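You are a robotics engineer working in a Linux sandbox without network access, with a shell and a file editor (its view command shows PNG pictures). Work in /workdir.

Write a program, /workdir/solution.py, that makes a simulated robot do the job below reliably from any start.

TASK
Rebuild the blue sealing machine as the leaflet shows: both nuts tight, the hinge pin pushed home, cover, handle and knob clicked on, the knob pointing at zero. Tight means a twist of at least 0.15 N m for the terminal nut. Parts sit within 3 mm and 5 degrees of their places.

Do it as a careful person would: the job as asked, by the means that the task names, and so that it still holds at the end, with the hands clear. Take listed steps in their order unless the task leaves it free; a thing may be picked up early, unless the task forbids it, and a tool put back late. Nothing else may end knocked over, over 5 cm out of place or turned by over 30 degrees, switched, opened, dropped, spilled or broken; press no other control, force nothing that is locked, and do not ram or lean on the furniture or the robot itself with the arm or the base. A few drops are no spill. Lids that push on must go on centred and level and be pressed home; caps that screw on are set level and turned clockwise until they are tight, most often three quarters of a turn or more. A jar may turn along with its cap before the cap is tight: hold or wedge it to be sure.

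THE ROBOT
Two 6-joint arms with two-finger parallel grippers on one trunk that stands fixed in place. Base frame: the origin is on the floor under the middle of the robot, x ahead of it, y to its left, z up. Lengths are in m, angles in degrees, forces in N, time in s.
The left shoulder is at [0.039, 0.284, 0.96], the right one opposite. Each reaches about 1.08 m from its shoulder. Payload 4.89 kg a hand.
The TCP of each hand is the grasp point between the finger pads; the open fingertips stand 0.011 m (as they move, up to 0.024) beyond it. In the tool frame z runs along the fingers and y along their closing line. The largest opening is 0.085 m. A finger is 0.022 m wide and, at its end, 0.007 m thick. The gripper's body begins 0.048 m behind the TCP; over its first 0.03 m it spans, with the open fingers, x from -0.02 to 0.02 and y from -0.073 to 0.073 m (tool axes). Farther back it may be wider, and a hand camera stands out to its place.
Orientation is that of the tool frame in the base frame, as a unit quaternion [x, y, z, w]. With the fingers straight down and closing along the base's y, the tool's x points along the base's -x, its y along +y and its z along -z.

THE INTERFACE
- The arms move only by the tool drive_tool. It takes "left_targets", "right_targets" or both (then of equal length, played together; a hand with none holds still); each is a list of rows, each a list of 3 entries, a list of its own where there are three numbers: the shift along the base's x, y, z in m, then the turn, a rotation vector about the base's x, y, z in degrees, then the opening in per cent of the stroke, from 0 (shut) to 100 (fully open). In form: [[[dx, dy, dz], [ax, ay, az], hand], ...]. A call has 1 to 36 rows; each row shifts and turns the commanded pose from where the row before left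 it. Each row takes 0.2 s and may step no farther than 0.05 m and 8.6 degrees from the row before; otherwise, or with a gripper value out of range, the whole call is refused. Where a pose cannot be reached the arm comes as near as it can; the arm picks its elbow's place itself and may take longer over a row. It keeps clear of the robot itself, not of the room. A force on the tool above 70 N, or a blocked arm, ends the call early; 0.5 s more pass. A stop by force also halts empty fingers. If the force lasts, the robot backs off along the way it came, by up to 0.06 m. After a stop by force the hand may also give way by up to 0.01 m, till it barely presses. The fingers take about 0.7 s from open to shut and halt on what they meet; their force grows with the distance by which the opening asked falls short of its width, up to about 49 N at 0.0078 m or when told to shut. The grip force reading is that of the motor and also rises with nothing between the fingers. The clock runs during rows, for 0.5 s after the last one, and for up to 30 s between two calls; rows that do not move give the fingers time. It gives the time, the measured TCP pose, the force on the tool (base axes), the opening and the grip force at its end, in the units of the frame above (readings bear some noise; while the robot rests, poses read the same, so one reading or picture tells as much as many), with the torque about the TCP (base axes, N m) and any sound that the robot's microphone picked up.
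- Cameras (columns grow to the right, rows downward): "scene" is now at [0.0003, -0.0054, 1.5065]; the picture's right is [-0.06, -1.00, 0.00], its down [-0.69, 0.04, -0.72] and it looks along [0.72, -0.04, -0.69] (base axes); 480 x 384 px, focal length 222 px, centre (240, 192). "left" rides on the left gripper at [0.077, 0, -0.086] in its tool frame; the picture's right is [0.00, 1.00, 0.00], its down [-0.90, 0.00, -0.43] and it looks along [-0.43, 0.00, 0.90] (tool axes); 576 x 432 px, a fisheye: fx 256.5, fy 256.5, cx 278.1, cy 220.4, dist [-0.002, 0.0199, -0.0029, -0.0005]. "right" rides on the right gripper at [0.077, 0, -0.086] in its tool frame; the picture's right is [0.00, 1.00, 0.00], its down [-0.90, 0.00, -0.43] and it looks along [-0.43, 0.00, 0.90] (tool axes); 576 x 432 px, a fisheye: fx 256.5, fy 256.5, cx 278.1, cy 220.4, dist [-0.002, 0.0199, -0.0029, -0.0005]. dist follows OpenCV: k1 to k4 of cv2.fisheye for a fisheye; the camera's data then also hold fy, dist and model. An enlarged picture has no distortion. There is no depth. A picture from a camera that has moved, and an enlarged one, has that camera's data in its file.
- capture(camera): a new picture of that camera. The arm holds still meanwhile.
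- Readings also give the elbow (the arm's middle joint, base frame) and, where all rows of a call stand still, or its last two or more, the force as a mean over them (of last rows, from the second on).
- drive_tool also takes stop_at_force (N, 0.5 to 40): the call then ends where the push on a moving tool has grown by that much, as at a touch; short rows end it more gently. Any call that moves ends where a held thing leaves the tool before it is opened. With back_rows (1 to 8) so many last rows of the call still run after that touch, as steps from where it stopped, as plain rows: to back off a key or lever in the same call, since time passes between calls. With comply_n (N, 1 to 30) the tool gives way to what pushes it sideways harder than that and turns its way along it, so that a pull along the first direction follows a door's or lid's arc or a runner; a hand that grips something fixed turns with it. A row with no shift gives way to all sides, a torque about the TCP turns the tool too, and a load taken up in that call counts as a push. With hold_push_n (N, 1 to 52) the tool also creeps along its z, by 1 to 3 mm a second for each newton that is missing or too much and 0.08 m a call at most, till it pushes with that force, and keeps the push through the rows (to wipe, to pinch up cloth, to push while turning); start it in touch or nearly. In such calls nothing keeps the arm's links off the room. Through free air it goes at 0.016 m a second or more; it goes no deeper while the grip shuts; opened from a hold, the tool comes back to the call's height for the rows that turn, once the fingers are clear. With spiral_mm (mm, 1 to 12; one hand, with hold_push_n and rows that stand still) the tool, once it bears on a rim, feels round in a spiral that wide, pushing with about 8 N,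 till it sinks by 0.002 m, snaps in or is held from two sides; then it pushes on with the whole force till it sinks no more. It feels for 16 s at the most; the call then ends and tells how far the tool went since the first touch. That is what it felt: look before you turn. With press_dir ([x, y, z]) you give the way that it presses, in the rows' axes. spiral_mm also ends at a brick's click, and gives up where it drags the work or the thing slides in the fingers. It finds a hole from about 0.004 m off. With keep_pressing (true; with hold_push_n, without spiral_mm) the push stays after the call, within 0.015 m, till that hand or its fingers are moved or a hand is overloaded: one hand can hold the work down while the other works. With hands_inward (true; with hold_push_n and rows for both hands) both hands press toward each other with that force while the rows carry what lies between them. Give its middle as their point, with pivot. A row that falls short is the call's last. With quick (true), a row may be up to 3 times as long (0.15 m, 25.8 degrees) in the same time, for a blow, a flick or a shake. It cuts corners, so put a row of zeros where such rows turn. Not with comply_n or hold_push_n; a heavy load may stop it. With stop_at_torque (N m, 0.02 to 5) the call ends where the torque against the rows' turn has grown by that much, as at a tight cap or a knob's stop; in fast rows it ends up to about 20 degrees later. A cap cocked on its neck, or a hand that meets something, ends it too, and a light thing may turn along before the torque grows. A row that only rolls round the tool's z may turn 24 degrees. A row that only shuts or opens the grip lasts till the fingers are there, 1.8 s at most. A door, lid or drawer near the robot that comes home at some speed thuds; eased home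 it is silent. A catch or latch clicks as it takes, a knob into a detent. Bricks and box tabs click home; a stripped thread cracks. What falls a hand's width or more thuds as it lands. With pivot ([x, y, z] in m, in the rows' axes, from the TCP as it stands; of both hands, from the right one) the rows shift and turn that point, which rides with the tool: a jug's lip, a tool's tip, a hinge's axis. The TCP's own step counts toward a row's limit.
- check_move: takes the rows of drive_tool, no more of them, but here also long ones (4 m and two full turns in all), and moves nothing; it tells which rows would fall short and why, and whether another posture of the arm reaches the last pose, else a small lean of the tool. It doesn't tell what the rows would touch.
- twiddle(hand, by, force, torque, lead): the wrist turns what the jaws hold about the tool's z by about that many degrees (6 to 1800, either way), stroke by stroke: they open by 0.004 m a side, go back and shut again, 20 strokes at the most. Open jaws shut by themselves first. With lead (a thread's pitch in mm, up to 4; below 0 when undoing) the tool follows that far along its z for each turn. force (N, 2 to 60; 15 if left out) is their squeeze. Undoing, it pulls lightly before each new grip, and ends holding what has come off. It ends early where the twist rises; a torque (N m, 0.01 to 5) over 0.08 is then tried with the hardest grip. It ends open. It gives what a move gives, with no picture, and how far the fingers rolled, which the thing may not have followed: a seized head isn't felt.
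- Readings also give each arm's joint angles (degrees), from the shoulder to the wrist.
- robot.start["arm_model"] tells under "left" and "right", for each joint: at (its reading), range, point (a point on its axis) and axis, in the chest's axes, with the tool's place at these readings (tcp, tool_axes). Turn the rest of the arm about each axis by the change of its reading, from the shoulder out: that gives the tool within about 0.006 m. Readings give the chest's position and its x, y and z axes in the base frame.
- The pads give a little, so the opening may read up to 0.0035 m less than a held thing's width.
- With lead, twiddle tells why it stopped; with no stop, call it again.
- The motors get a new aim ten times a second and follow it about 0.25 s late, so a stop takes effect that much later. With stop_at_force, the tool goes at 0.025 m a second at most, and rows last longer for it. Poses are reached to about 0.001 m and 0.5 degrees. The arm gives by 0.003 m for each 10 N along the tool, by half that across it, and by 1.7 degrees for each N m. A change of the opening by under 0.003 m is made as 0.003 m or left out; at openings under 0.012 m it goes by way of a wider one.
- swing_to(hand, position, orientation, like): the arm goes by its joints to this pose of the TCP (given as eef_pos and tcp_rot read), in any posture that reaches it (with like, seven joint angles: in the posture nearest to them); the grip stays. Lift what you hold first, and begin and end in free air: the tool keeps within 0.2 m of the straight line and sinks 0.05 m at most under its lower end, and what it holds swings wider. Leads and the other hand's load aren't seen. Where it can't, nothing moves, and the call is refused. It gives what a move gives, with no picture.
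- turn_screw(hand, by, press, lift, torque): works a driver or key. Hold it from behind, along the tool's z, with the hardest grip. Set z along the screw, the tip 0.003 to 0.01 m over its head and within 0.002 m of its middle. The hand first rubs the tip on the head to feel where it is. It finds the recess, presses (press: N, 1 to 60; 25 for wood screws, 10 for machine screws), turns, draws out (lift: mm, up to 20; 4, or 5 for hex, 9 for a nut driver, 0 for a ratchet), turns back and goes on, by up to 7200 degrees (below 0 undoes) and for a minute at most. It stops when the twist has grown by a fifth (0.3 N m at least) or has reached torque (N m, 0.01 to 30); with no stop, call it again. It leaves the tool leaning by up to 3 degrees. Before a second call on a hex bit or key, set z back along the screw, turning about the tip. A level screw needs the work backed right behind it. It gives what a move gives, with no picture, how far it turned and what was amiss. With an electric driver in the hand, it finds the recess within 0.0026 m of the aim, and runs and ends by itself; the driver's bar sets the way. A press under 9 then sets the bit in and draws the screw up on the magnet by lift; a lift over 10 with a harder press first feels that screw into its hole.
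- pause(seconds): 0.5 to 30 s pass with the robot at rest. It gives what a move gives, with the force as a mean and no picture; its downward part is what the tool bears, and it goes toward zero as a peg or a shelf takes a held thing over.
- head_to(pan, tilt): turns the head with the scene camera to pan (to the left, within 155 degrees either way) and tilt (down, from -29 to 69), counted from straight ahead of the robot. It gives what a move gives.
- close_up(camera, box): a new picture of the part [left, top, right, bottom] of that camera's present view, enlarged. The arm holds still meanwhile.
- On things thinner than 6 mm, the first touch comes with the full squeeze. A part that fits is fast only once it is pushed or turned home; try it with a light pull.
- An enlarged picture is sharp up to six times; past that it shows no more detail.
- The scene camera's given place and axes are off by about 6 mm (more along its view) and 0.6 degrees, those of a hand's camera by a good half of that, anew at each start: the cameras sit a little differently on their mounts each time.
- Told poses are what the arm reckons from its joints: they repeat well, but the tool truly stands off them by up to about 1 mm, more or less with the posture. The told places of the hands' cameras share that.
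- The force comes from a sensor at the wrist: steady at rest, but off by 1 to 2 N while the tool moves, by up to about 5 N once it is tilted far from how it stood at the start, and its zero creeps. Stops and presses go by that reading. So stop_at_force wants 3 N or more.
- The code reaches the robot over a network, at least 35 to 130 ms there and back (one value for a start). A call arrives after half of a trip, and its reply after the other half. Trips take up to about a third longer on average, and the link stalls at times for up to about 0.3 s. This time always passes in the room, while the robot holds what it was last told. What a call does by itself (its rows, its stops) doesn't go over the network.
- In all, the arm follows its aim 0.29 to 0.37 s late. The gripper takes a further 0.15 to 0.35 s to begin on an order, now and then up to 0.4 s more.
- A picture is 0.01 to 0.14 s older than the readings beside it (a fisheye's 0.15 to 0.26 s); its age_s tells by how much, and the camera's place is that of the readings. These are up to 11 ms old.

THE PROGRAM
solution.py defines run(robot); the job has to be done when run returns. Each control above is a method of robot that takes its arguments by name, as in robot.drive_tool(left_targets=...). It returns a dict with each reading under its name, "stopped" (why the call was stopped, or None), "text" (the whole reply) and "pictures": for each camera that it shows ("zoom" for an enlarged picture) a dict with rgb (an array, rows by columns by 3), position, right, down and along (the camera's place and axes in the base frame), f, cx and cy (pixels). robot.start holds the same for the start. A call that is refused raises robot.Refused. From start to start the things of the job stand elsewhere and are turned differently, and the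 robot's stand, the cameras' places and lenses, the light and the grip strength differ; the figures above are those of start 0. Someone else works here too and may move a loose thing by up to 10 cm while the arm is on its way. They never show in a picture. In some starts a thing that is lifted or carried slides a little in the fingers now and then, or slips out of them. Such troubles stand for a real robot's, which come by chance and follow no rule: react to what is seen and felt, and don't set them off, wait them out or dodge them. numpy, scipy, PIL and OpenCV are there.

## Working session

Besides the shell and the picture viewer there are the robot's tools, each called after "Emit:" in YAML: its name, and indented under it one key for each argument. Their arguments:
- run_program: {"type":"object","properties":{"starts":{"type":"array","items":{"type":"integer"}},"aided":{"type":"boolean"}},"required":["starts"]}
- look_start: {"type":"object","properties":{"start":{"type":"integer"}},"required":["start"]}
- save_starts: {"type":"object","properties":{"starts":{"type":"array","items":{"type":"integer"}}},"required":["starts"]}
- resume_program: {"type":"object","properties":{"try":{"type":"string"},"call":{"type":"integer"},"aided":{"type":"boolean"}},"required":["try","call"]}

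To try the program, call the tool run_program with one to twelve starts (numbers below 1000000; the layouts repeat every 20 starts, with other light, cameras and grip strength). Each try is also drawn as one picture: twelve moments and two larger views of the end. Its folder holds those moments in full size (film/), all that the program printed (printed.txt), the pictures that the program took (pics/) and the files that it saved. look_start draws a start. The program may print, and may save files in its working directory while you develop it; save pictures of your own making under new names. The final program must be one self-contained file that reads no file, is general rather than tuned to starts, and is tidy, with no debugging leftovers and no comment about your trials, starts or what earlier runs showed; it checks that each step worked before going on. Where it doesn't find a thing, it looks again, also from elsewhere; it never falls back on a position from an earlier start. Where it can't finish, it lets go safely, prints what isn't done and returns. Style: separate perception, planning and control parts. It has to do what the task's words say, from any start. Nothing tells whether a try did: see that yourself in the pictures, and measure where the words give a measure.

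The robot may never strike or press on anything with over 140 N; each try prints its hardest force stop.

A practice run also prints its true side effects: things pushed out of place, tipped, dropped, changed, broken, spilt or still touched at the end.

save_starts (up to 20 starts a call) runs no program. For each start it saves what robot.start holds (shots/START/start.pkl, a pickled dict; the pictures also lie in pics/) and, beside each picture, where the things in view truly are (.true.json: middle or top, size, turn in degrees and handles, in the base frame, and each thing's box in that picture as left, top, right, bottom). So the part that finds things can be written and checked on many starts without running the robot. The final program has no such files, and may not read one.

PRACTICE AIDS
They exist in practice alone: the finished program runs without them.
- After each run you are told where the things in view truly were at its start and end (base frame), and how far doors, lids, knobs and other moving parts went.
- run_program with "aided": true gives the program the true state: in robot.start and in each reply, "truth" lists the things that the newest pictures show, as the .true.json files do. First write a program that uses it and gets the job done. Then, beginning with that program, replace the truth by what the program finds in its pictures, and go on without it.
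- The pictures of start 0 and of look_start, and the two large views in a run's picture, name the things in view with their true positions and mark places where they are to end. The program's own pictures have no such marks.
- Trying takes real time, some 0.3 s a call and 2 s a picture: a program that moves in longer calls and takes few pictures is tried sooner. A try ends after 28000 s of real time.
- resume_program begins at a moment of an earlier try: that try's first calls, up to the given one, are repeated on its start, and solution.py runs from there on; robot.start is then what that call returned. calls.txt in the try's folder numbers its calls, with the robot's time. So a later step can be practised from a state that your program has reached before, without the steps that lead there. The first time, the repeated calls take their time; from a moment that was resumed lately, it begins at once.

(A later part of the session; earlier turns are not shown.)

```bash
cd /workdir && ./lg 036_start13 all | sed -n '/===== bar/,$p' | head -90
```

```text
  77  114 ===== bar real 190 cpu 22
  77  114  plan right lean 20 yaw 0 at 0 0 12 cost 1.0 src 0.721 0.211 0.730 98 
  81  124    f014_loose d 0.0 12.4 0.0 -0.0 0.0 3.3 sup 0.11 n 56
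  81  124  find bar NONE
  88  130  find bar NONE
  92  138  find bar 0.676 0.238 0.730 98
  92  138  plan right lean 20 yaw 0 at 0 0 12 cost 1.0 src 0.676 0.238 0.730 98 
  97  151    f015_loose d -1.2 0.4 -0.6 -0.0 -0.0 -0.1 sup 0.94 n 62
 100  153    f016_loose d 0.1 -0.1 -0.0 -0.0 -0.0 0.0 sup 0.94 n 69
 102  157   shut gap 13.9 force 47
 109  165    f017_held d -0.5 0.0 0.2 -0.1 -0.1 0.0 sup 0.82 n 218
 109  165    f018_held d -0.5 0.0 0.2 -0.1 -0.1 0.0 sup 0.83 n 218
 109  165    f019_machine d 0.4 -0.3 -0.1 -0.1 -0.2 -0.0 sup 0.79 n 386
 111  169   aligned -0.09 -0.22 -0.03 0.05 -0.23 0.11
 113  171       0.2 -0.1 4.8 -0.3 -0.1 0.1 F 0 0 0 M -0.07 0.05 0.05 gap 13.9
 114  172       0.2 -0.1 3.4 -0.3 -0.1 0.1 F 0 0 0 M -0.10 0.04 0.09 gap 13.9
 115  173       0.2 -0.2 0.9 -0.3 -0.1 0.1 F 0 0 -0 M -0.01 0.05 0.07 gap 13.9
 116  174       0.2 -0.1 0.1 -0.3 -0.1 0.1 F 0 -0 2 M 0.01 0.08 0.09 gap 13.9
 117  175       0.2 -0.2 0.1 -0.3 -0.1 0.1 F -1 -0 4 M 0.05 0.06 0.08 gap 13.9
 118  176       0.2 -0.2 0.1 -0.3 -0.1 0.1 F -2 -1 6 M 0.06 0.04 0.08 gap 13.9
 119  176        F -1 -0 4 M 0.00 0.07 0.09 gap 13.9
 120  178        F 0 0 3 M 0.03 0.07 0.08 gap 13.9
 126  182    f020_machine d -0.0 -0.0 -0.0 0.1 -0.1 0.1 sup 0.71 n 854
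 126  182   TRUE insulating bar 0.889 -0.055 0.785 yaw -92.0 tilt 0 z [0.779, 0.791]
 126  182 ===== strip real 295 cpu 27
 126  182  plan right lean -20 yaw 0 at 0 0 5 cost 1.0 src 0.748 -0.050 0.747 88 
 129  189    f021_loose d 0.1 -0.7 -0.3 -0.0 0.0 0.1 sup 0.85 n 243
 129  189    f022_loose d -0.1 0.0 0.1 0.0 -0.0 -0.0 sup 0.85 n 161
 132  191    f023_loose d 0.2 0.1 0.1 -0.0 -0.0 -0.0 sup 0.85 n 262
 132  191    f024_loose d -0.1 0.0 0.0 -0.0 -0.0 -0.0 sup 0.85 n 165
 134  196   shut gap 4.8 force 45
 141  208    f025_held d -0.6 0.2 0.2 -0.0 -0.1 -0.1 sup 0.71 n 309
 141  208    f026_held d -0.5 0.2 3.0 -0.0 -1.6 -0.1 sup 0.74 n 296
 141  208    f027_machine d -0.3 0.6 -0.3 0.1 0.1 -0.0 sup 0.87 n 229
 146  216   aligned 0.37 -0.06 0.09 0.20 -0.05 0.03
 148  218       0.0 0.4 15.9 -0.1 -0.0 0.1 F -0 -0 -0 M -0.06 0.02 0.03 gap 4.8
 149  219       0.0 0.4 13.8 -0.1 -0.0 0.1 F -0 -0 0 M -0.05 0.02 0.04 gap 4.8
 150  220       0.0 0.4 11.7 -0.1 -0.0 0.1 F 0 -0 -0 M -0.02 0.10 0.06 gap 4.8
 151  221       0.2 0.1 9.9 -0.1 -0.0 0.1 F -0 -0 -0 M -0.04 0.07 0.08 gap 4.8
 152  222       0.1 0.5 7.7 -0.1 -0.0 0.1 F -1 -0 -0 M -0.02 0.03 0.07 gap 4.8
 153  223       0.1 0.3 5.9 -0.1 -0.0 0.1 F -0 -1 -0 M 0.03 0.07 0.09 gap 4.8
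 154  224       0.1 0.2 3.7 -0.1 -0.0 0.1 F -0 -0 -0 M -0.02 0.01 0.06 gap 4.8
 155  225       0.2 0.3 1.6 -0.1 -0.0 0.1 F -0 -0 -0 M -0.01 0.08 0.06 gap 4.8
 156  226       -0.0 0.4 0.7 -0.1 -0.1 -0.0 F -1 0 2 M -0.06 0.02 0.05 gap 4.8
 157  227       -0.0 0.0 0.8 0.0 -0.0 -0.1 F -0 -0 4 M -0.05 0.06 0.05 gap 4.8
 158  228       -0.0 0.1 0.7 -0.1 -0.1 0.0 F -2 -0 6 M -0.04 0.05 0.04 gap 4.8
 159  229        F -1 -0 4 M -0.04 0.07 0.05 gap 4.8
 160  230        F -0 0 3 M -0.04 0.05 0.06 gap 4.8
 166  234    f028_machine d -0.1 -0.1 0.2 0.1 0.1 0.1 sup 0.34 n 346
 166  234    f029_machine d 3.8 -0.6 1.3 -0.1 -0.1 -0.1 sup 0.29 n 344
 167  241    ! drive_tool stopped: None heard: thud, thud
 168  241    f030_fit_body d -0.0 0.0 -0.0 0.0 0.0 0.0 sup 0.78 n 217
 171  251    f031_fit_body d 0.0 -0.0 -0.0 0.0 0.0 0.0 sup 0.83 n 207
 171  251 SETBACK the machine was not made out under the hand
 171  251   TRUE heating strip 0.306 -0.274 0.004 yaw 103.0 tilt 178 z [0.0, 0.009]
 171  251   TRUE strip cover 0.843 0.233 0.738 yaw -88.0 tilt 0 z [0.73, 0.746]
 175  256   TRUE heating strip 0.306 -0.274 0.004 yaw 103.0 tilt 178 z [0.0, 0.009]
 175  256   TRUE strip cover 0.843 0.233 0.738 yaw -88.0 tilt 0 z [0.73, 0.746]
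```

View /workdir/runs/036_start13/f028_machine.jpg

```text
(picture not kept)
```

```bash
cd /workdir && ./lg 036_start7 all | sed -n '/===== arm/,/===== pin/p' | cut -c1-120 | head -60; ls runs/036_start7 | head -20
```

```text
 441  740 ===== arm real 1542 cpu 38
 441  740  plan left lean 0 yaw 180 at 15 0 24 cost 0.0 src 0.700 -0.121 0.727 -76 
 444  750    f051_loose d -2.0 -2.1 1.9 0.0 -0.0 -0.0 sup 0.89 n 141
 447  752    f052_loose d 6.5 0.1 -0.5 0.0 -0.1 0.0 sup 0.87 n 143
 450  754    f053_loose d -0.9 -0.0 0.1 0.0 -0.1 -0.0 sup 0.90 n 117
 452  758   shut gap 26.0 force 48
 457  765    f054_held d 1.5 0.1 -0.0 0.0 -0.5 0.1 sup 0.72 n 156
 457  765    f055_held d 1.9 0.1 0.3 0.0 0.3 0.0 sup 0.77 n 156
 457  765    f056_machine d -1.1 -0.2 0.1 0.1 0.1 -0.0 sup 0.80 n 144
 468  780   aligned 0.29 0.57 -0.28
 470  782       -24.9 0.4 -2.1 -0.1 0.1 0.3 F -0 0 0 M -0.06 -0.08 -0.01 gap 26.0
 471  783       -22.6 0.6 -2.7 -0.1 0.1 0.3 F 0 -0 -0 M 0.00 -0.03 -0.01 gap 26.0
 472  783       -20.6 0.6 -1.9 -0.1 0.1 0.3 F -0 0 -0 M -0.04 -0.06 -0.01 gap 26.0
 473  784       -19.8 0.2 -2.5 -0.2 0.1 0.4 F 0 3 0 M 0.00 -0.02 0.07 gap 26.0
 474  785       -19.9 0.6 -2.2 -0.1 0.2 0.3 F -1 5 0 M 0.04 0.03 0.01 gap 26.0
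 475  786       -20.0 0.2 -1.9 -0.1 0.4 0.5 F 0 8 0 M 0.06 0.04 0.11 gap 26.0
 476  787       -19.9 0.4 -2.0 -0.2 0.3 0.4 F -0 5 -0 M 0.05 0.06 0.05 gap 26.0
 477  788       -19.9 0.4 -2.0 -0.2 0.3 0.3 F -0 5 -0 M 0.08 0.07 0.04 gap 26.0
 478  789       -20.0 0.5 -2.1 -0.2 0.3 0.3 F 0 3 -0 M 0.06 0.04 0.03 gap 26.0
 482  790    f057_held d 1.8 0.1 -0.1 -0.0 -0.0 0.1 sup 0.75 n 154
 482  790    f058_held d 2.2 0.2 0.3 -0.0 0.8 -0.0 sup 0.81 n 152
 482  790    f059_machine d 0.0 -0.1 0.1 0.1 0.1 -0.0 sup 0.80 n 152
 489  800   aligned -0.17 -0.29 0.12
 491  802       -24.2 -0.0 -1.5 0.2 0.1 0.1 F -0 -0 -0 M -0.05 -0.04 -0.02 gap 26.0
 492  803       -22.0 0.1 -2.0 0.2 0.1 0.1 F -1 -0 0 M -0.04 -0.06 -0.02 gap 26.0
 493  804       -21.1 0.1 -1.6 0.1 0.0 0.0 F -0 -0 0 M -0.02 -0.03 -0.03 gap 26.0
 494  804       -18.2 -0.5 -1.5 0.1 0.0 0.0 F -0 -0 0 M -0.01 -0.02 -0.02 gap 26.0
 495  805       -17.0 -0.4 -1.2 0.1 0.0 0.0 F -0 0 0 M -0.07 0.01 -0.02 gap 26.0
 496  806       -14.0 -0.4 -0.9 0.1 0.0 0.0 F 0 -0 -0 M -0.06 0.04 -0.01 gap 26.0
 497  807       -13.1 0.1 -0.5 0.1 0.0 0.0 F -0 0 0 M -0.08 -0.01 0.00 gap 26.0
 498  808       -10.1 -0.4 -0.5 0.2 0.1 0.1 F 0 -0 0 M -0.04 0.02 0.01 gap 26.0
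 499  809       -8.3 -0.1 -0.4 0.2 -0.1 0.1 F -0 0 0 M -0.12 0.00 -0.01 gap 26.0
 500  810       -6.1 0.3 0.0 0.2 0.1 0.1 F 0 -0 0 M -0.06 0.07 -0.01 gap 26.0
 501  810       -4.2 -0.4 -0.2 0.2 -0.1 0.1 F -0 -0 -0 M -0.05 -0.07 0.00 gap 26.0
 502  811       -1.9 -0.3 -0.3 0.2 -0.1 0.1 F -0 -0 0 M -0.01 0.01 -0.01 gap 26.0
 503  812       -0.1 0.0 0.8 0.2 0.1 0.0 F -0 -0 0 M -0.08 0.00 -0.02 gap 26.0
 506  815       2.9 -0.3 -13.8 -0.4 -5.1 -0.2 F -0 0 1 M -0.06 -0.01 -0.01 gap 26.0
 507  816       2.9 -0.2 -14.1 -0.4 -4.9 -0.2 F -0 -0 1 M 0.06 -0.04 -0.02 gap 26.0
 508  817       2.9 -0.2 -14.3 -0.4 -4.9 0.0 F -1 -0 5 M 0.34 0.00 0.06 gap 26.0
 509  818        F -0 0 3 M 0.12 0.00 0.04 gap 26.0
 514  821    f060_machine d 0.2 -0.2 0.2 0.0 0.0 0.0 sup 0.70 n 206
 514  821 SETBACK it does not sit in its place
 514  821   TRUE pressing arm 0.787 0.159 0.816 yaw -85.0 tilt 0 z [0.795, 0.837]
 514  821   TRUE arm handle 0.866 0.442 0.737 yaw 129.0 tilt 0 z [0.73, 0.745]
 518  827   TRUE pressing arm 0.787 0.159 0.816 yaw -85.0 tilt 0 z [0.795, 0.837]
 518  827   TRUE arm handle 0.866 0.442 0.737 yaw 129.0 tilt 0 z [0.73, 0.745]
 518  827  plan left lean 0 yaw 180 at 15 0 24 cost 0.0 src 0.788 0.159 0.795 -85 
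 521  830    f061_loose d 1.1 0.0 0.7 0.0 0.0 0.0 sup 0.88 n 143
 524  832    f062_loose d 6.6 0.2 0.1 -0.0 -0.0 0.0 sup 0.81 n 141
 527  835    f063_loose d 0.3 0.1 0.3 -0.0 0.0 0.0 sup 0.80 n 118
 529  838   shut gap 26.0 force 47
 534  843    f064_held d 0.8 -0.1 -1.0 0.0 -0.1 -0.3 sup 0.71 n 159
 534  843    f065_held d 0.3 -0.1 -1.8 0.0 -0.6 -0.2 sup 0.69 n 161
 534  843    f066_machine d -0.5 0.3 -0.5 0.1 0.1 -0.0 sup 0.81 n 144
 540  851   aligned 0.00 0.60 -0.14
 542  854       -24.9 0.3 -2.3 -0.1 -0.1 -0.0 F -0 0 0 M -0.01 -0.04 -0.03 gap 26.0
 543  854       -22.7 -0.5 -1.5 -0.1 -0.1 -0.0 F 1 1 -0 M -0.08 0.06 -0.01 gap 26.0
 544  855       -20.7 -0.4 -2.3 -0.1 -0.1 -0.0 F 0 0 0 M -0.01 -0.01 -0.02 gap 26.0
 545  856       -18.8 0.1 -1.6 -0.1 -0.1 -0.0 F 0 0 -0 M -0.08 -0.01 -0.03 gap 26.0
 546  857       -16.9 0.3 -1.4 -0.1 -0.1 -0.0 F 0 0 -0 M -0.07 0.03 -0.01 gap 26.0
calls.txt
f001_calibrate.jpg
f001_calibrate.pkl
f002_calibrate.jpg
f002_calibrate.pkl
f003_fit_body.jpg
f003_fit_body.pkl
f004_find_leaflet.jpg
f004_find_leaflet.pkl
f005_find_leaflet.jpg
f005_find_leaflet.pkl
f006_fit_body.jpg
f006_fit_body.pkl
f007_loose.jpg
f007_loose.pkl
f008_loose.jpg
f008_loose.pkl
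f009_loose.jpg
f009_loose.pkl
f010_loose.jpg
```

```bash
cd /workdir && python3 -c "
import cv2,numpy as np
ims=[cv2.imread('runs/036_start7/'+f+'.jpg') for f in ('f058_held','f065_held')]
cv2.imwrite('/tmp/m.png',np.vstack(ims))
"; cat runs/036_start7/printed.txt | head; cat shots/7/pics/*scene.true.json | python3 -c "
import json,sys
d=json.load(sys.stdin)
for t in (d if isinstance(d,list) else d['things']):
    if 'body' in t['name'] or 'seal' in t['name']: print(t)
"; sed -n 70,95p dev/common.py
```

```text
arm: it does not sit in its place
arm: it does not sit in its place
pin: the machine was not made out under the hand
Traceback (most recent call last):
  File "solution.py", line 2199, in run
    if not _os.path.exists('/workdir/resume.txt'): _run(robot)
{'name': 'sealing machine body', 'centre': [0.774, 0.154, 0.781], 'size': [0.27, 0.11, 0.103], 'yaw': -85.0, 'tilt': 0, 'foot_top_z': [0.73, 0.833], 'box': [210, 174, 272, 205]}
        print(' '.join('%s=%.2f(%.2f)'%(n,P[n],sd[k]) for k,n in enumerate(names)))
    return P,B,mount,dv,views
U=np.r_[[1000]*3,[57.3]*3]
def loadfit(f):
    sl,guess,belief,a,k,fit=pickle.load(open(f,'rb')); sights=[]
    for d,so in sl:
        v=View.__new__(View); v.__dict__.update(d); v.rgb=cv2.imdecode(d['rgb'],1); v.blinds=[Solid(**s) for s in d['blinds']]; sights.append((v,[Solid(**s) for s in so]))
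    return sights,guess,belief,a,k,Fit(**fit)
def tool_gap(v):
    a,b=v.blinds[:2]; gap=np.linalg.norm(a.at[:3,3]-b.at[:3,3])-7.8*MM
    return pose((a.at[:3,3]+b.at[:3,3])/2,a.at[:3,:3])@shift(z=-(fingertip(gap)-18.85*MM)),gap
def rays_of(v):
    px=np.stack(np.meshgrid(np.arange(v.size[0]),np.arange(v.size[1])),-1).reshape(-1,2); q=(px+.5-v.centre)/v.focal
    if v.lens is None: return unit(np.c_[q,np.ones(len(q))])@v.camera[:3,:3].T
    A=np.linspace(0,1.7,500); B=A*(1+sum(k*A**(2*n+2) for n,k in enumerate(v.lens))); a=np.interp(np.linalg.norm(q,axis=1),B,A)
    return np.c_[unit(q)*np.sin(a)[:,None],np.cos(a)]@v.camera[:3,:3].T
```

View /tmp/m.png

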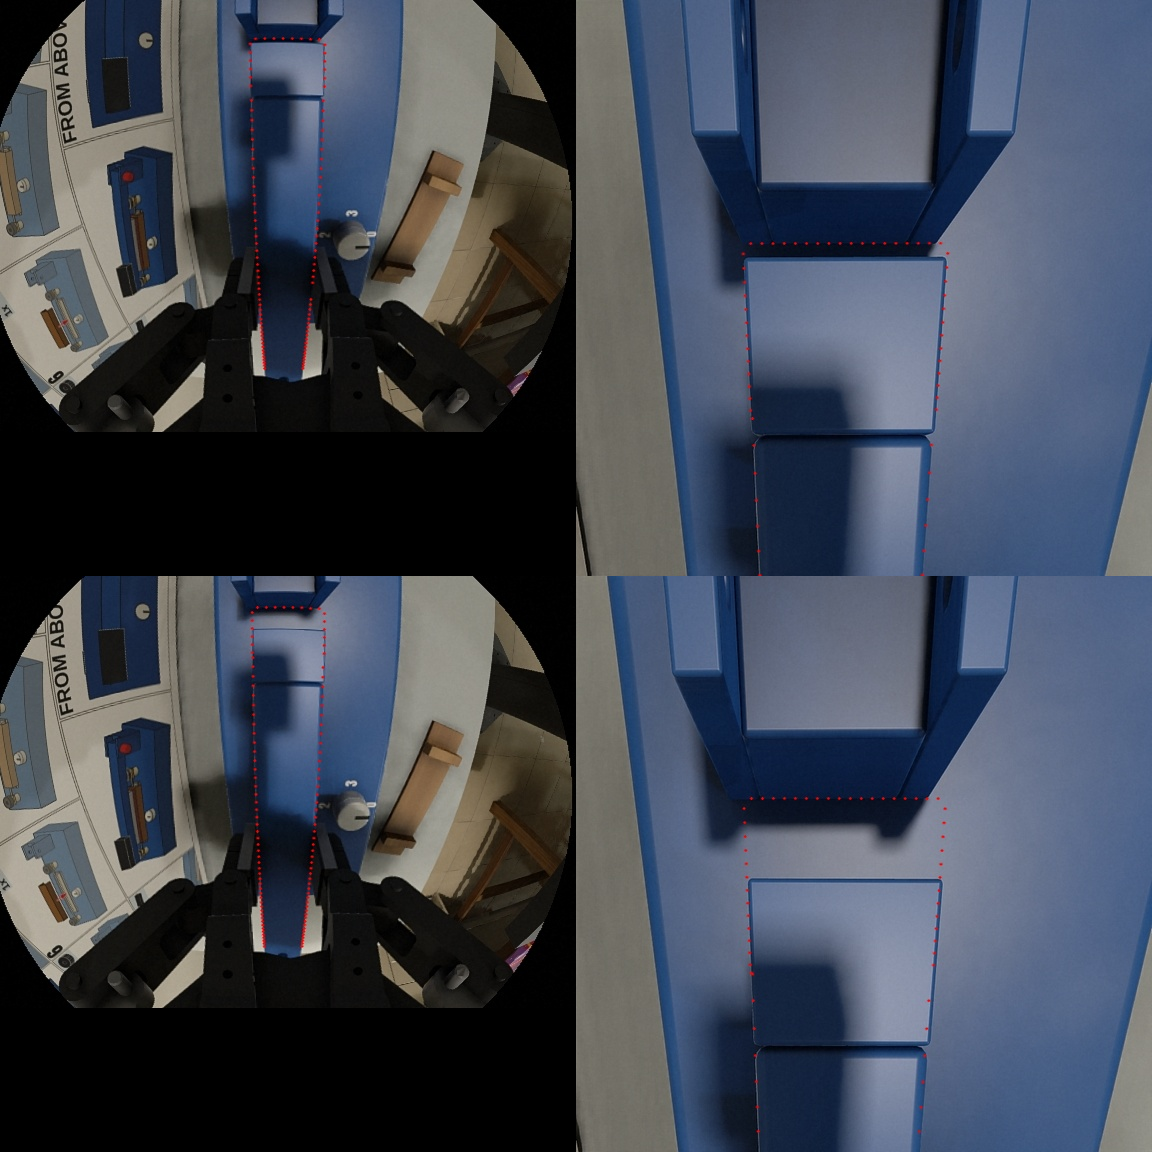

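```bash
cd /workdir && python3 -c "
import cv2,numpy as np
ims=[cv2.imread('runs/036_start7/'+f+'.jpg')[:432] for f in ('f051_loose','f052_loose','f062_loose')]
cv2.imwrite('/tmp/m.png',np.hstack(ims))
"; for r in runs/036_start* runs/029_start11; do echo $r; ./lg ${r#runs/} | sed -n '/===== arm/,/===== pin/p' | grep -E 'plan|loose|held|pressing' | head -9 | cut -c11-120; done
```

```text
runs/036_start1
 plan right lean 0 yaw 180 at 15 0 24 cost 0.0 src 0.676 -0.347 0.729 114 
   f048_loose d -2.9 -3.7 0.4 0.0 -0.0 0.4 sup 0.97 n 132
   f049_loose d -0.1 0.1 0.2 -0.0 0.0 0.0 sup 0.97 n 111
   f050_held d -0.0 -0.4 -0.7 0.1 0.4 -0.3 sup 0.88 n 147
   f051_held d -0.1 -0.4 -1.1 0.1 0.6 -0.3 sup 0.88 n 149
  TRUE pressing arm 0.807 -0.069 0.816 yaw -93.0 tilt 0 z [0.795, 0.837]
runs/036_start12
 plan right lean 0 yaw 180 at 15 0 24 cost 0.0 src 0.663 -0.352 0.730 -88 
   f049_loose d -0.7 -0.8 0.9 0.0 -0.0 -0.2 sup 0.96 n 140
   f050_loose d 0.2 0.3 -0.1 0.0 0.0 -0.0 sup 0.95 n 113
   f051_held d 0.1 0.2 -0.2 0.0 -0.0 0.0 sup 0.91 n 150
   f052_held d 0.1 0.2 -0.4 0.0 0.1 0.1 sup 0.91 n 151
  TRUE pressing arm 0.760 -0.140 0.816 yaw 88.0 tilt 0 z [0.795, 0.837]
runs/036_start13
runs/036_start2
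 plan right lean 0 yaw 180 at 15 0 24 cost 0.0 src 0.656 -0.340 0.729 -101 
   f058_loose d 3.6 -0.3 -0.3 -0.0 -0.1 -0.2 sup 0.90 n 127
   f059_loose d -4.1 -0.2 1.3 0.0 0.0 0.0 sup 0.97 n 102
   f060_loose d 0.0 0.1 0.0 0.0 0.0 -0.0 sup 0.94 n 104
   f061_held d 0.7 -0.2 -0.7 0.0 0.2 0.0 sup 0.83 n 142
   f062_held d 0.3 -0.0 -1.8 0.0 -0.2 -0.1 sup 0.81 n 144
  TRUE pressing arm 0.810 -0.116 0.816 yaw -91.0 tilt 0 z [0.795, 0.837]
runs/036_start3
 plan right lean 0 yaw 180 at 15 0 24 cost 0.0 src 0.688 -0.314 0.732 -90 
   f055_loose d 0.9 1.7 -1.9 0.0 -0.0 -0.2 sup 0.94 n 140
   f056_loose d 0.0 0.1 -0.1 0.0 -0.0 -0.0 sup 0.93 n 109
   f057_held d -0.3 0.1 -0.8 -0.0 -0.0 -0.2 sup 0.82 n 158
   f058_held d -0.3 0.1 -1.2 -0.0 0.2 -0.2 sup 0.83 n 157
  TRUE pressing arm 0.810 -0.075 0.816 yaw -88.0 tilt 0 z [0.795, 0.837]
runs/036_start6
 plan right lean 0 yaw 180 at 15 0 24 cost 0.0 src 0.707 -0.287 0.728 144 
   f048_loose d -0.1 0.7 1.7 0.0 0.0 -0.2 sup 0.95 n 142
   f049_loose d 0.3 0.1 0.1 0.0 0.0 -0.0 sup 0.95 n 137
   f050_held d -0.1 0.4 -0.9 -0.0 0.2 -0.1 sup 0.78 n 157
   f051_held d -4.5 0.3 -1.0 -0.0 0.8 -0.1 sup 0.76 n 175
  TRUE pressing arm 0.683 -0.055 0.816 yaw -44.0 tilt 0 z [0.795, 0.837]
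runs/036_start7
 plan left lean 0 yaw 180 at 15 0 24 cost 0.0 src 0.700 -0.121 0.727 -76 
   f051_loose d -2.0 -2.1 1.9 0.0 -0.0 -0.0 sup 0.89 n 141
   f052_loose d 6.5 0.1 -0.5 0.0 -0.1 0.0 sup 0.87 n 143
   f053_loose d -0.9 -0.0 0.1 0.0 -0.1 -0.0 sup 0.90 n 117
   f054_held d 1.5 0.1 -0.0 0.0 -0.5 0.1 sup 0.72 n 156
   f055_held d 1.9 0.1 0.3 0.0 0.3 0.0 sup 0.77 n 156
   f057_held d 1.8 0.1 -0.1 -0.0 -0.0 0.1 sup 0.75 n 154
   f058_held d 2.2 0.2 0.3 -0.0 0.8 -0.0 sup 0.81 n 152
  TRUE pressing arm 0.787 0.159 0.816 yaw -85.0 tilt 0 z [0.795, 0.837]
runs/036_start8
 plan right lean 0 yaw 180 at 15 0 24 cost 0.0 src 0.883 -0.275 0.728 -44 
   f048_loose d 0.4 -0.4 0.8 0.0 -0.1 -0.3 sup 0.96 n 140
   f049_loose d 0.0 0.0 0.0 -0.0 -0.0 0.0 sup 0.94 n 133
   f050_held d 0.2 0.2 -0.8 -0.0 0.5 -0.0 sup 0.81 n 160
   f051_held d -4.6 0.2 -1.0 -0.0 1.0 0.0 sup 0.78 n 179
   f053_held d 0.1 -0.1 -0.3 -0.0 0.5 0.1 sup 0.81 n 163
   f054_held d 0.0 -0.1 -1.4 -0.0 1.4 0.1 sup 0.80 n 173
  TRUE pressing arm 0.752 -0.007 0.816 yaw -38.0 tilt 0 z [0.795, 0.837]
runs/029_start11
 plan right lean 10 yaw 180 at 15 0 25 cost 0.2 src 0.724 -0.265 0.728 -77 
   f050_loose d 4.8 -0.0 1.5 0.0 -0.1 0.1 sup 0.93 n 142
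   f051_loose d -5.1 0.1 1.3 0.0 0.2 0.0 sup 0.89 n 144
   f052_loose d -0.3 0.2 -0.2 0.0 0.1 -0.0 sup 0.89 n 145
   f053_held d -0.4 -0.0 0.3 0.0 0.1 -0.1 sup 0.80 n 174
```

View /tmp/m.png

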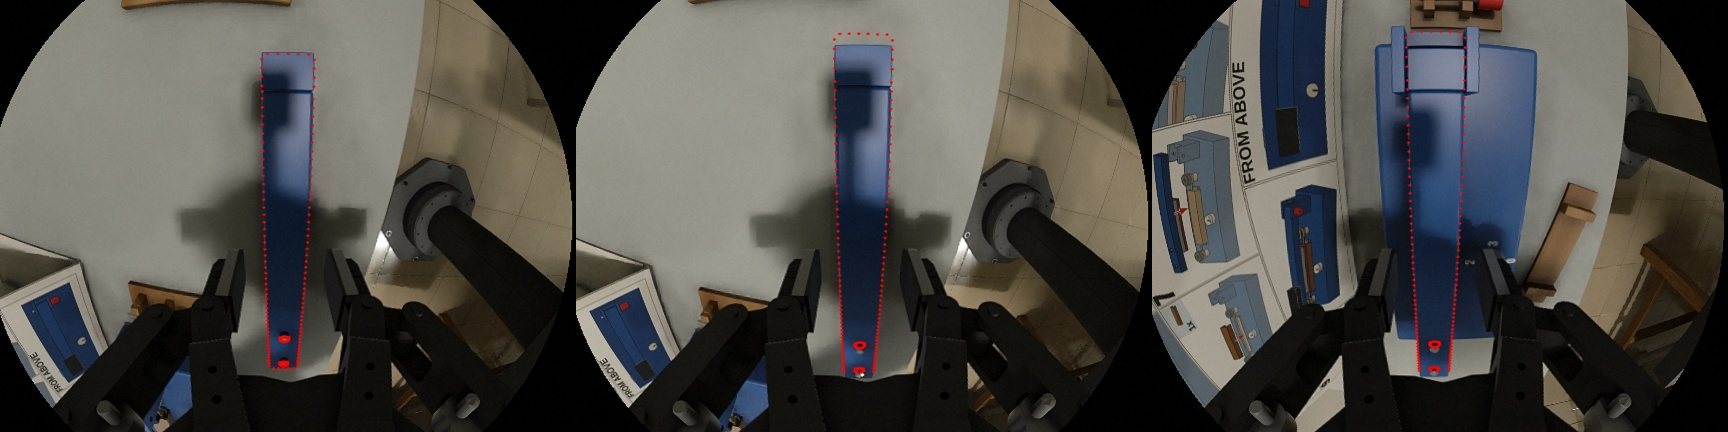

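```bash
cd /workdir && for s in 2 3; do echo start $s; ./lg 036_start$s | sed -n '/===== first nut/,/===== cover/p' | grep -vE 'run_down|shut gap|machine d' | cut -c1-150 | head -48; done
```

```text
start 2
 153  200 ===== first nut real 374 cpu 24
 153  200  plan left lean 10 yaw 0 at 0 0 9 cost 0.2 src 0.836 0.083 0.729 5 
 158  216    f031_loose d 0.8 0.2 -0.2 -0.0 -0.0 -0.0 sup 0.84 n 48
 161  218    f032_loose d 0.3 0.1 -0.2 -0.0 0.0 -0.0 sup 0.82 n 48
 164  224    ! drive_tool stopped: stopped in row 4 (left hand): the held thing left the tool; the commanded pose is now the measured one heard: None
 164  224 SETBACK the left arm was stopped (stopped in row 4 (left hand): the held thing left the tool; the commanded pose is now the measured one)
 164  224   TRUE terminal nut 0.898 0.160 0.736 yaw 100.0 tilt 0 z [0.73, 0.743]
 164  224   TRUE terminal nut 0.858 0.090 0.736 yaw 38.0 tilt 180 z [0.73, 0.743]
 168  228   TRUE terminal nut 0.898 0.160 0.736 yaw 100.0 tilt 0 z [0.73, 0.743]
 168  228   TRUE terminal nut 0.858 0.090 0.736 yaw 38.0 tilt 180 z [0.73, 0.743]
 176  234  find first nut 0.852 0.089 0.730 3
 176  234  plan left lean 30 yaw 0 at 0 0 11 cost 2.2 src 0.852 0.089 0.730 3 
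 180  243    f033_loose d 4.5 0.8 -2.9 -0.0 0.0 -0.1 sup 0.64 n 49
 183  245    f034_loose d 0.5 0.1 -0.2 -0.0 -0.0 -0.0 sup 0.57 n 49
 190  258    f035_held d -0.3 0.4 -2.1 0.0 -0.3 -0.0 sup 0.45 n 178
 190  258    f036_held d 2.7 0.2 -3.6 0.0 -2.8 0.0 sup 0.55 n 178
 190  258    f037_held d 3.0 0.1 -3.7 0.0 -3.0 0.0 sup 0.55 n 176
 194  261    f039_held d -0.2 0.2 -0.0 -0.0 -0.2 0.0 sup 0.55 n 180
 194  261    f040_held d -0.1 0.2 -0.1 -0.0 -0.2 0.0 sup 0.55 n 181
 194  261    f041_held d -0.2 0.2 -0.0 -0.0 -0.1 0.0 sup 0.55 n 180
 199  269   aligned 0.23 0.17 -0.01
 294  486     tighten 120 grip 37 twist 0.34 F 1 1 -0 off -0.3 0.3 0.1 -0.4
 299  489   TRUE terminal nut 0.898 0.160 0.736 yaw 100.0 tilt 0 z [0.73, 0.743]
 299  489   TRUE terminal nut 0.811 -0.007 0.802 yaw -60.0 tilt 180 z [0.795, 0.808]
 299  489 ===== second nut real 946 cpu 32
 299  489  plan left lean 20 yaw 0 at 0 0 10 cost 1.0 src 0.897 0.160 0.729 -14 
 305  503    f045_loose d 1.8 -0.3 -0.3 -0.0 0.0 -0.0 sup 0.84 n 49
 308  506    f046_loose d -0.1 0.1 0.1 -0.0 -0.0 -0.0 sup 0.87 n 49
 315  517    f047_held d -0.8 0.8 1.3 -0.0 -0.7 -0.0 sup 0.70 n 154
 315  517    f048_held d -0.9 0.8 1.3 -0.0 -0.7 -0.0 sup 0.70 n 154
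 319  523   aligned -0.00 0.15 0.20
 420  755     tighten 120 grip 36 twist 0.36 F 5 6 -0 off -0.7 -0.9 0.1 -0.1
 425  758   TRUE terminal nut 0.809 -0.173 0.802 yaw 43.0 tilt 0 z [0.795, 0.808]
 425  758   TRUE terminal nut 0.811 -0.007 0.802 yaw -60.0 tilt 180 z [0.795, 0.808]
 425  758 ===== cover real 1564 cpu 37
start 3
 144  185 ===== first nut real 339 cpu 24
 144  185  plan left lean 0 yaw 0 at 0 0 8 cost 0.0 src 0.656 0.106 0.729 6 
 149  198    f028_loose d 0.7 -1.4 -0.8 0.0 0.0 -0.0 sup 0.82 n 49
 152  200    f029_loose d 0.3 0.2 0.2 -0.0 -0.0 -0.0 sup 0.81 n 48
 156  208    ! drive_tool stopped: stopped in row 8 (left hand): the held thing left the tool; the commanded pose is now the measured one heard: thud
 156  208 SETBACK the left arm was stopped (stopped in row 8 (left hand): the held thing left the tool; the commanded pose is now the measured one)
 156  208   TRUE terminal nut 0.697 0.109 0.776 yaw -166.0 tilt 0 z [0.77, 0.783]
 160  212   TRUE terminal nut 0.697 0.109 0.776 yaw -166.0 tilt 0 z [0.77, 0.783]
 168  217  find first nut 0.679 0.103 0.730 6
 168  217  plan left lean 0 yaw 0 at 0 0 8 cost 0.0 src 0.679 0.103 0.730 6 
 171  224    f030_loose d 3.8 -1.3 0.5 -0.0 0.0 -0.0 sup 0.63 n 49
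 174  226    f031_loose d -0.2 0.2 0.2 0.0 0.0 -0.0 sup 0.56 n 48
 182  236    f032_held d -1.5 -0.1 -0.3 -0.0 1.2 -0.0 sup 0.36 n 134
 182  236    f033_held d 1.9 0.2 -6.1 -0.0 -0.6 -0.0 sup 0.66 n 135
 186  239    f035_held d -0.1 0.1 0.1 -0.0 0.1 -0.0 sup 0.63 n 142
 186  239    f036_held d -0.1 0.1 0.2 -0.0 0.1 -0.0 sup 0.63 n 143
 186  239    f037_held d -0.1 0.1 0.2 -0.0 0.1 -0.0 sup 0.62 n 143
 187  241   aligned 0.02 0.16 0.18
 279  447     tighten 120 grip 50 twist 0.33 F 4 -3 -0 off -1.1 -0.1 -0.2 -0.6
 284  450   TRUE terminal nut 0.790 0.264 0.736 yaw -177.0 tilt 0 z [0.73, 0.743]
 284  450   TRUE terminal nut 0.806 0.034 0.802 yaw -96.0 tilt 180 z [0.795, 0.808]
 284  450 ===== second nut real 871 cpu 30
 284  450  plan left lean 20 yaw 0 at 0 0 10 cost 1.0 src 0.788 0.263 0.729 -6 
 287  457    f041_loose d 3.6 1.4 -0.8 -0.0 0.0 0.0 sup 0.88 n 49
 290  460    f042_loose d 0.5 -0.2 -0.4 -0.0 0.0 -0.0 sup 0.87 n 49
 297  471    f043_held d -1.1 -0.1 0.9 -0.1 -0.6 -0.0 sup 0.61 n 160
 297  471    f044_held d -1.4 -0.1 1.1 -0.1 -0.5 -0.0 sup 0.61 n 160
 297  471    f045_held d -1.5 -0.1 1.1 -0.1 -0.5 -0.0 sup 0.61 n 160
 298  473   aligned -0.16 -0.02 -0.37
 396  690     tighten 120 grip 50 twist 0.22 F 5 2 -0 off 0.3 -0.8 0.5 -0.6
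 401  693   TRUE terminal nut 0.812 -0.132 0.802 yaw 137.0 tilt 0 z [0.795, 0.808]
 401  693   TRUE terminal nut 0.806 0.034 0.802 yaw -96.0 tilt 180 z [0.795, 0.808]
 401  693 ===== cover real 1434 cpu 35
```

```bash
cd /workdir && ./lg 036_start12 all | sed -n '/===== pin/,/===== handle/p' | cut -c1-110 | tail -48; for s in 1 2 3 6 8; do echo -n "start $s: "; ./lg 036_start$s all | sed -n '/===== pin/,/===== handle/p' | grep ' F ' | python3 -c "
import sys,re,numpy as np
print(' '.join('%.0f'%np.linalg.norm([float(x) for x in l.split(' F ')[1].split()[:3]]) for l in sys.stdin))"; done
```

```text
 519  845    f057_loose d 0.5 -0.1 0.3 0.0 -0.1 -0.2 sup 0.76 n 151
 519  845    f058_loose d -0.3 0.0 -0.1 0.0 0.0 0.0 sup 0.84 n 44
 521  849   shut gap 15.5 force 49
 528  860    f059_held d -0.8 0.2 0.1 -0.0 -0.4 0.3 sup 0.87 n 274
 528  860    f060_held d -0.8 0.2 0.2 -0.0 -0.4 0.3 sup 0.87 n 274
 528  860    f061_machine d -0.2 0.6 0.1 0.0 0.1 -0.0 sup 0.88 n 139
 531  865   aligned -0.30 -0.09 0.09 -0.29 0.12 0.11
 533  867       0.3 -46.4 0.1 -0.0 -0.0 0.3 F 0 -0 0 M -0.03 -0.01 -0.02 gap 15.5
 534  868       0.3 -44.9 0.4 -0.1 -0.0 0.3 F 2 -1 1 M 0.09 0.00 0.02 gap 15.5
 535  869       -0.0 -43.6 0.4 -0.1 -0.0 0.3 F 4 -1 1 M 0.02 -0.01 0.00 gap 15.5
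 536  870       -0.3 -41.5 0.7 -0.0 0.1 0.0 F 5 1 1 M 0.04 -0.06 -0.07 gap 15.5
 537  871       0.1 -39.8 0.7 -0.0 0.1 0.1 F 5 0 1 M 0.01 -0.07 -0.06 gap 15.5
 538  872       -0.2 -38.1 0.7 -0.1 0.1 0.1 F 6 0 0 M -0.05 -0.09 -0.05 gap 15.5
 539  872       -0.3 -36.1 0.8 -0.1 0.1 0.1 F 5 -0 0 M -0.03 -0.15 -0.03 gap 15.5
 541  874    f062_machine d -1.0 0.0 -0.6 0.0 0.0 -0.0 sup 0.78 n 46
 542  875       1.0 -34.1 0.9 -0.1 0.2 0.2 F 5 -0 0 M 0.03 -0.08 -0.01 gap 15.5
 543  876       1.0 -32.6 0.9 -0.1 0.2 0.2 F 6 -0 -0 M 0.00 -0.06 -0.02 gap 15.5
 544  877       1.0 -30.2 1.0 -0.1 0.2 0.2 F 6 -1 0 M 0.03 -0.10 -0.02 gap 15.5
 545  878       0.8 -28.3 0.8 -0.1 0.2 0.2 F 6 -1 1 M 0.05 -0.01 -0.04 gap 15.5
 546  878       1.0 -25.9 0.8 0.0 0.2 0.2 F 6 0 1 M -0.01 -0.05 -0.05 gap 15.5
 547  879       1.0 -24.1 0.8 -0.1 0.2 0.2 F 6 0 -0 M 0.00 -0.11 -0.05 gap 15.5
 549  880    f063_machine d 1.4 -0.2 0.4 0.0 0.0 0.0 sup 0.69 n 43
 550  882       -0.4 -22.3 0.5 -0.1 0.2 0.2 F 6 -0 -1 M 0.00 -0.10 -0.03 gap 15.5
 551  883       -0.4 -20.1 0.5 -0.1 0.2 0.2 F 5 -0 0 M -0.04 -0.12 -0.05 gap 15.5
 552  884       -0.4 -18.1 0.5 -0.1 0.2 0.2 F 5 0 -0 M -0.06 -0.11 -0.02 gap 15.5
 553  884       -0.5 -16.4 0.3 -0.2 0.2 0.3 F 5 -1 -1 M -0.11 -0.16 0.00 gap 15.5
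 554  885       -0.7 -14.0 0.4 -0.2 0.2 0.3 F 5 -0 -0 M -0.06 -0.11 -0.01 gap 15.5
 555  886       -0.6 -12.2 0.3 -0.2 0.2 0.3 F 6 -1 1 M -0.06 -0.01 -0.02 gap 15.5
 557  888    f064_machine d 0.6 -0.1 0.4 0.1 0.0 -0.0 sup 0.78 n 67
 558  889       -1.1 -9.5 -0.2 -0.1 0.2 0.2 F 5 -1 1 M 0.04 -0.10 0.01 gap 15.5
 559  890       -1.2 -7.6 -0.0 -0.1 0.2 0.3 F 6 -1 -1 M 0.00 -0.10 0.00 gap 15.5
 560  891       -1.2 -6.0 -0.0 -0.1 0.2 0.3 F 6 -1 -0 M -0.04 -0.07 0.00 gap 15.5
 561  892       -1.2 -3.9 -0.0 -0.1 0.2 0.3 F 5 -1 0 M -0.02 -0.12 0.00 gap 15.5
 562  892       -0.9 -1.4 -0.0 -0.1 0.2 0.3 F 5 -1 -0 M -0.03 -0.14 -0.01 gap 15.5
 563  893       -1.3 -1.0 -0.1 -0.3 0.1 0.3 F 9 -1 -0 M 0.02 -0.14 0.06 gap 15.5
 564  894       -0.8 1.0 0.2 -0.3 0.1 0.4 F 9 -1 1 M -0.03 -0.05 0.10 gap 15.5
 565  895       -0.8 1.1 0.2 -0.3 0.1 0.4 F 10 -1 1 M -0.02 -0.08 0.09 gap 15.5
 566  896       -0.6 2.1 0.4 -0.3 0.1 0.5 F 10 -0 2 M -0.01 0.02 0.11 gap 15.5
 568  897    f065_machine d 0.5 2.0 0.4 0.0 -0.1 0.7 sup 0.79 n 65
 569  898       -0.5 1.0 -0.2 -0.1 0.4 -0.2 F 9 0 0 M -0.05 0.01 0.11 gap 15.5
 570  899       -0.3 2.1 -0.3 -0.1 0.2 -0.2 F 9 2 -0 M 0.01 -0.04 0.20 gap 15.5
 572  900    f066_machine d 0.4 2.4 -0.0 -0.0 -0.1 0.4 sup 0.66 n 65
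 573  902        F 5 -1 1 M 0.01 -0.05 0.17 gap 15.5
 574  903        F 1 -1 0 M -0.05 -0.02 0.21 gap 15.5
 580  906    f067_machine d 0.1 -0.7 0.1 0.1 -0.1 0.6 sup 0.81 n 241
 580  906   TRUE hinge pin 0.764 -0.028 0.822 yaw 88.0 tilt 9 z [0.813, 0.831]
 580  906   TRUE pin rest 0.838 -0.353 0.743 yaw -89.0 tilt 0 z [0.73, 0.757]
 580  906 ===== handle real 1974 cpu 49
start 1: 0 2 3 4 4 4 4 4 4 4 4 4 4 4 4 5 4 4 4 4 4 4 5 4 4 7 6 9 8 5 2
start 2: 1 1 3 5 5 5 5 5 5 5 5 5 5 6 5 5 5 5 5 5 5 5 5 5 5 6 11 11 7 4 1
start 3: 0 2 4 6 5 7 6 5 6 6 6 6 5 6 6 5 5 6 6 6 6 6 6 5 6 6 7 10 11 6 3
start 6: 0 0 3 5 5 5 5 5 5 5 4 5 6 5 5 5 5 6 5 5 6 4 5 5 5 5 7 9 11 5 5 3 1
start 8: 0 1 3 5 5 4 5 4 5 4 3 5 5 4 4 4 4 4 5 5 5 4 5 5 5 5 9 9 6 2
```

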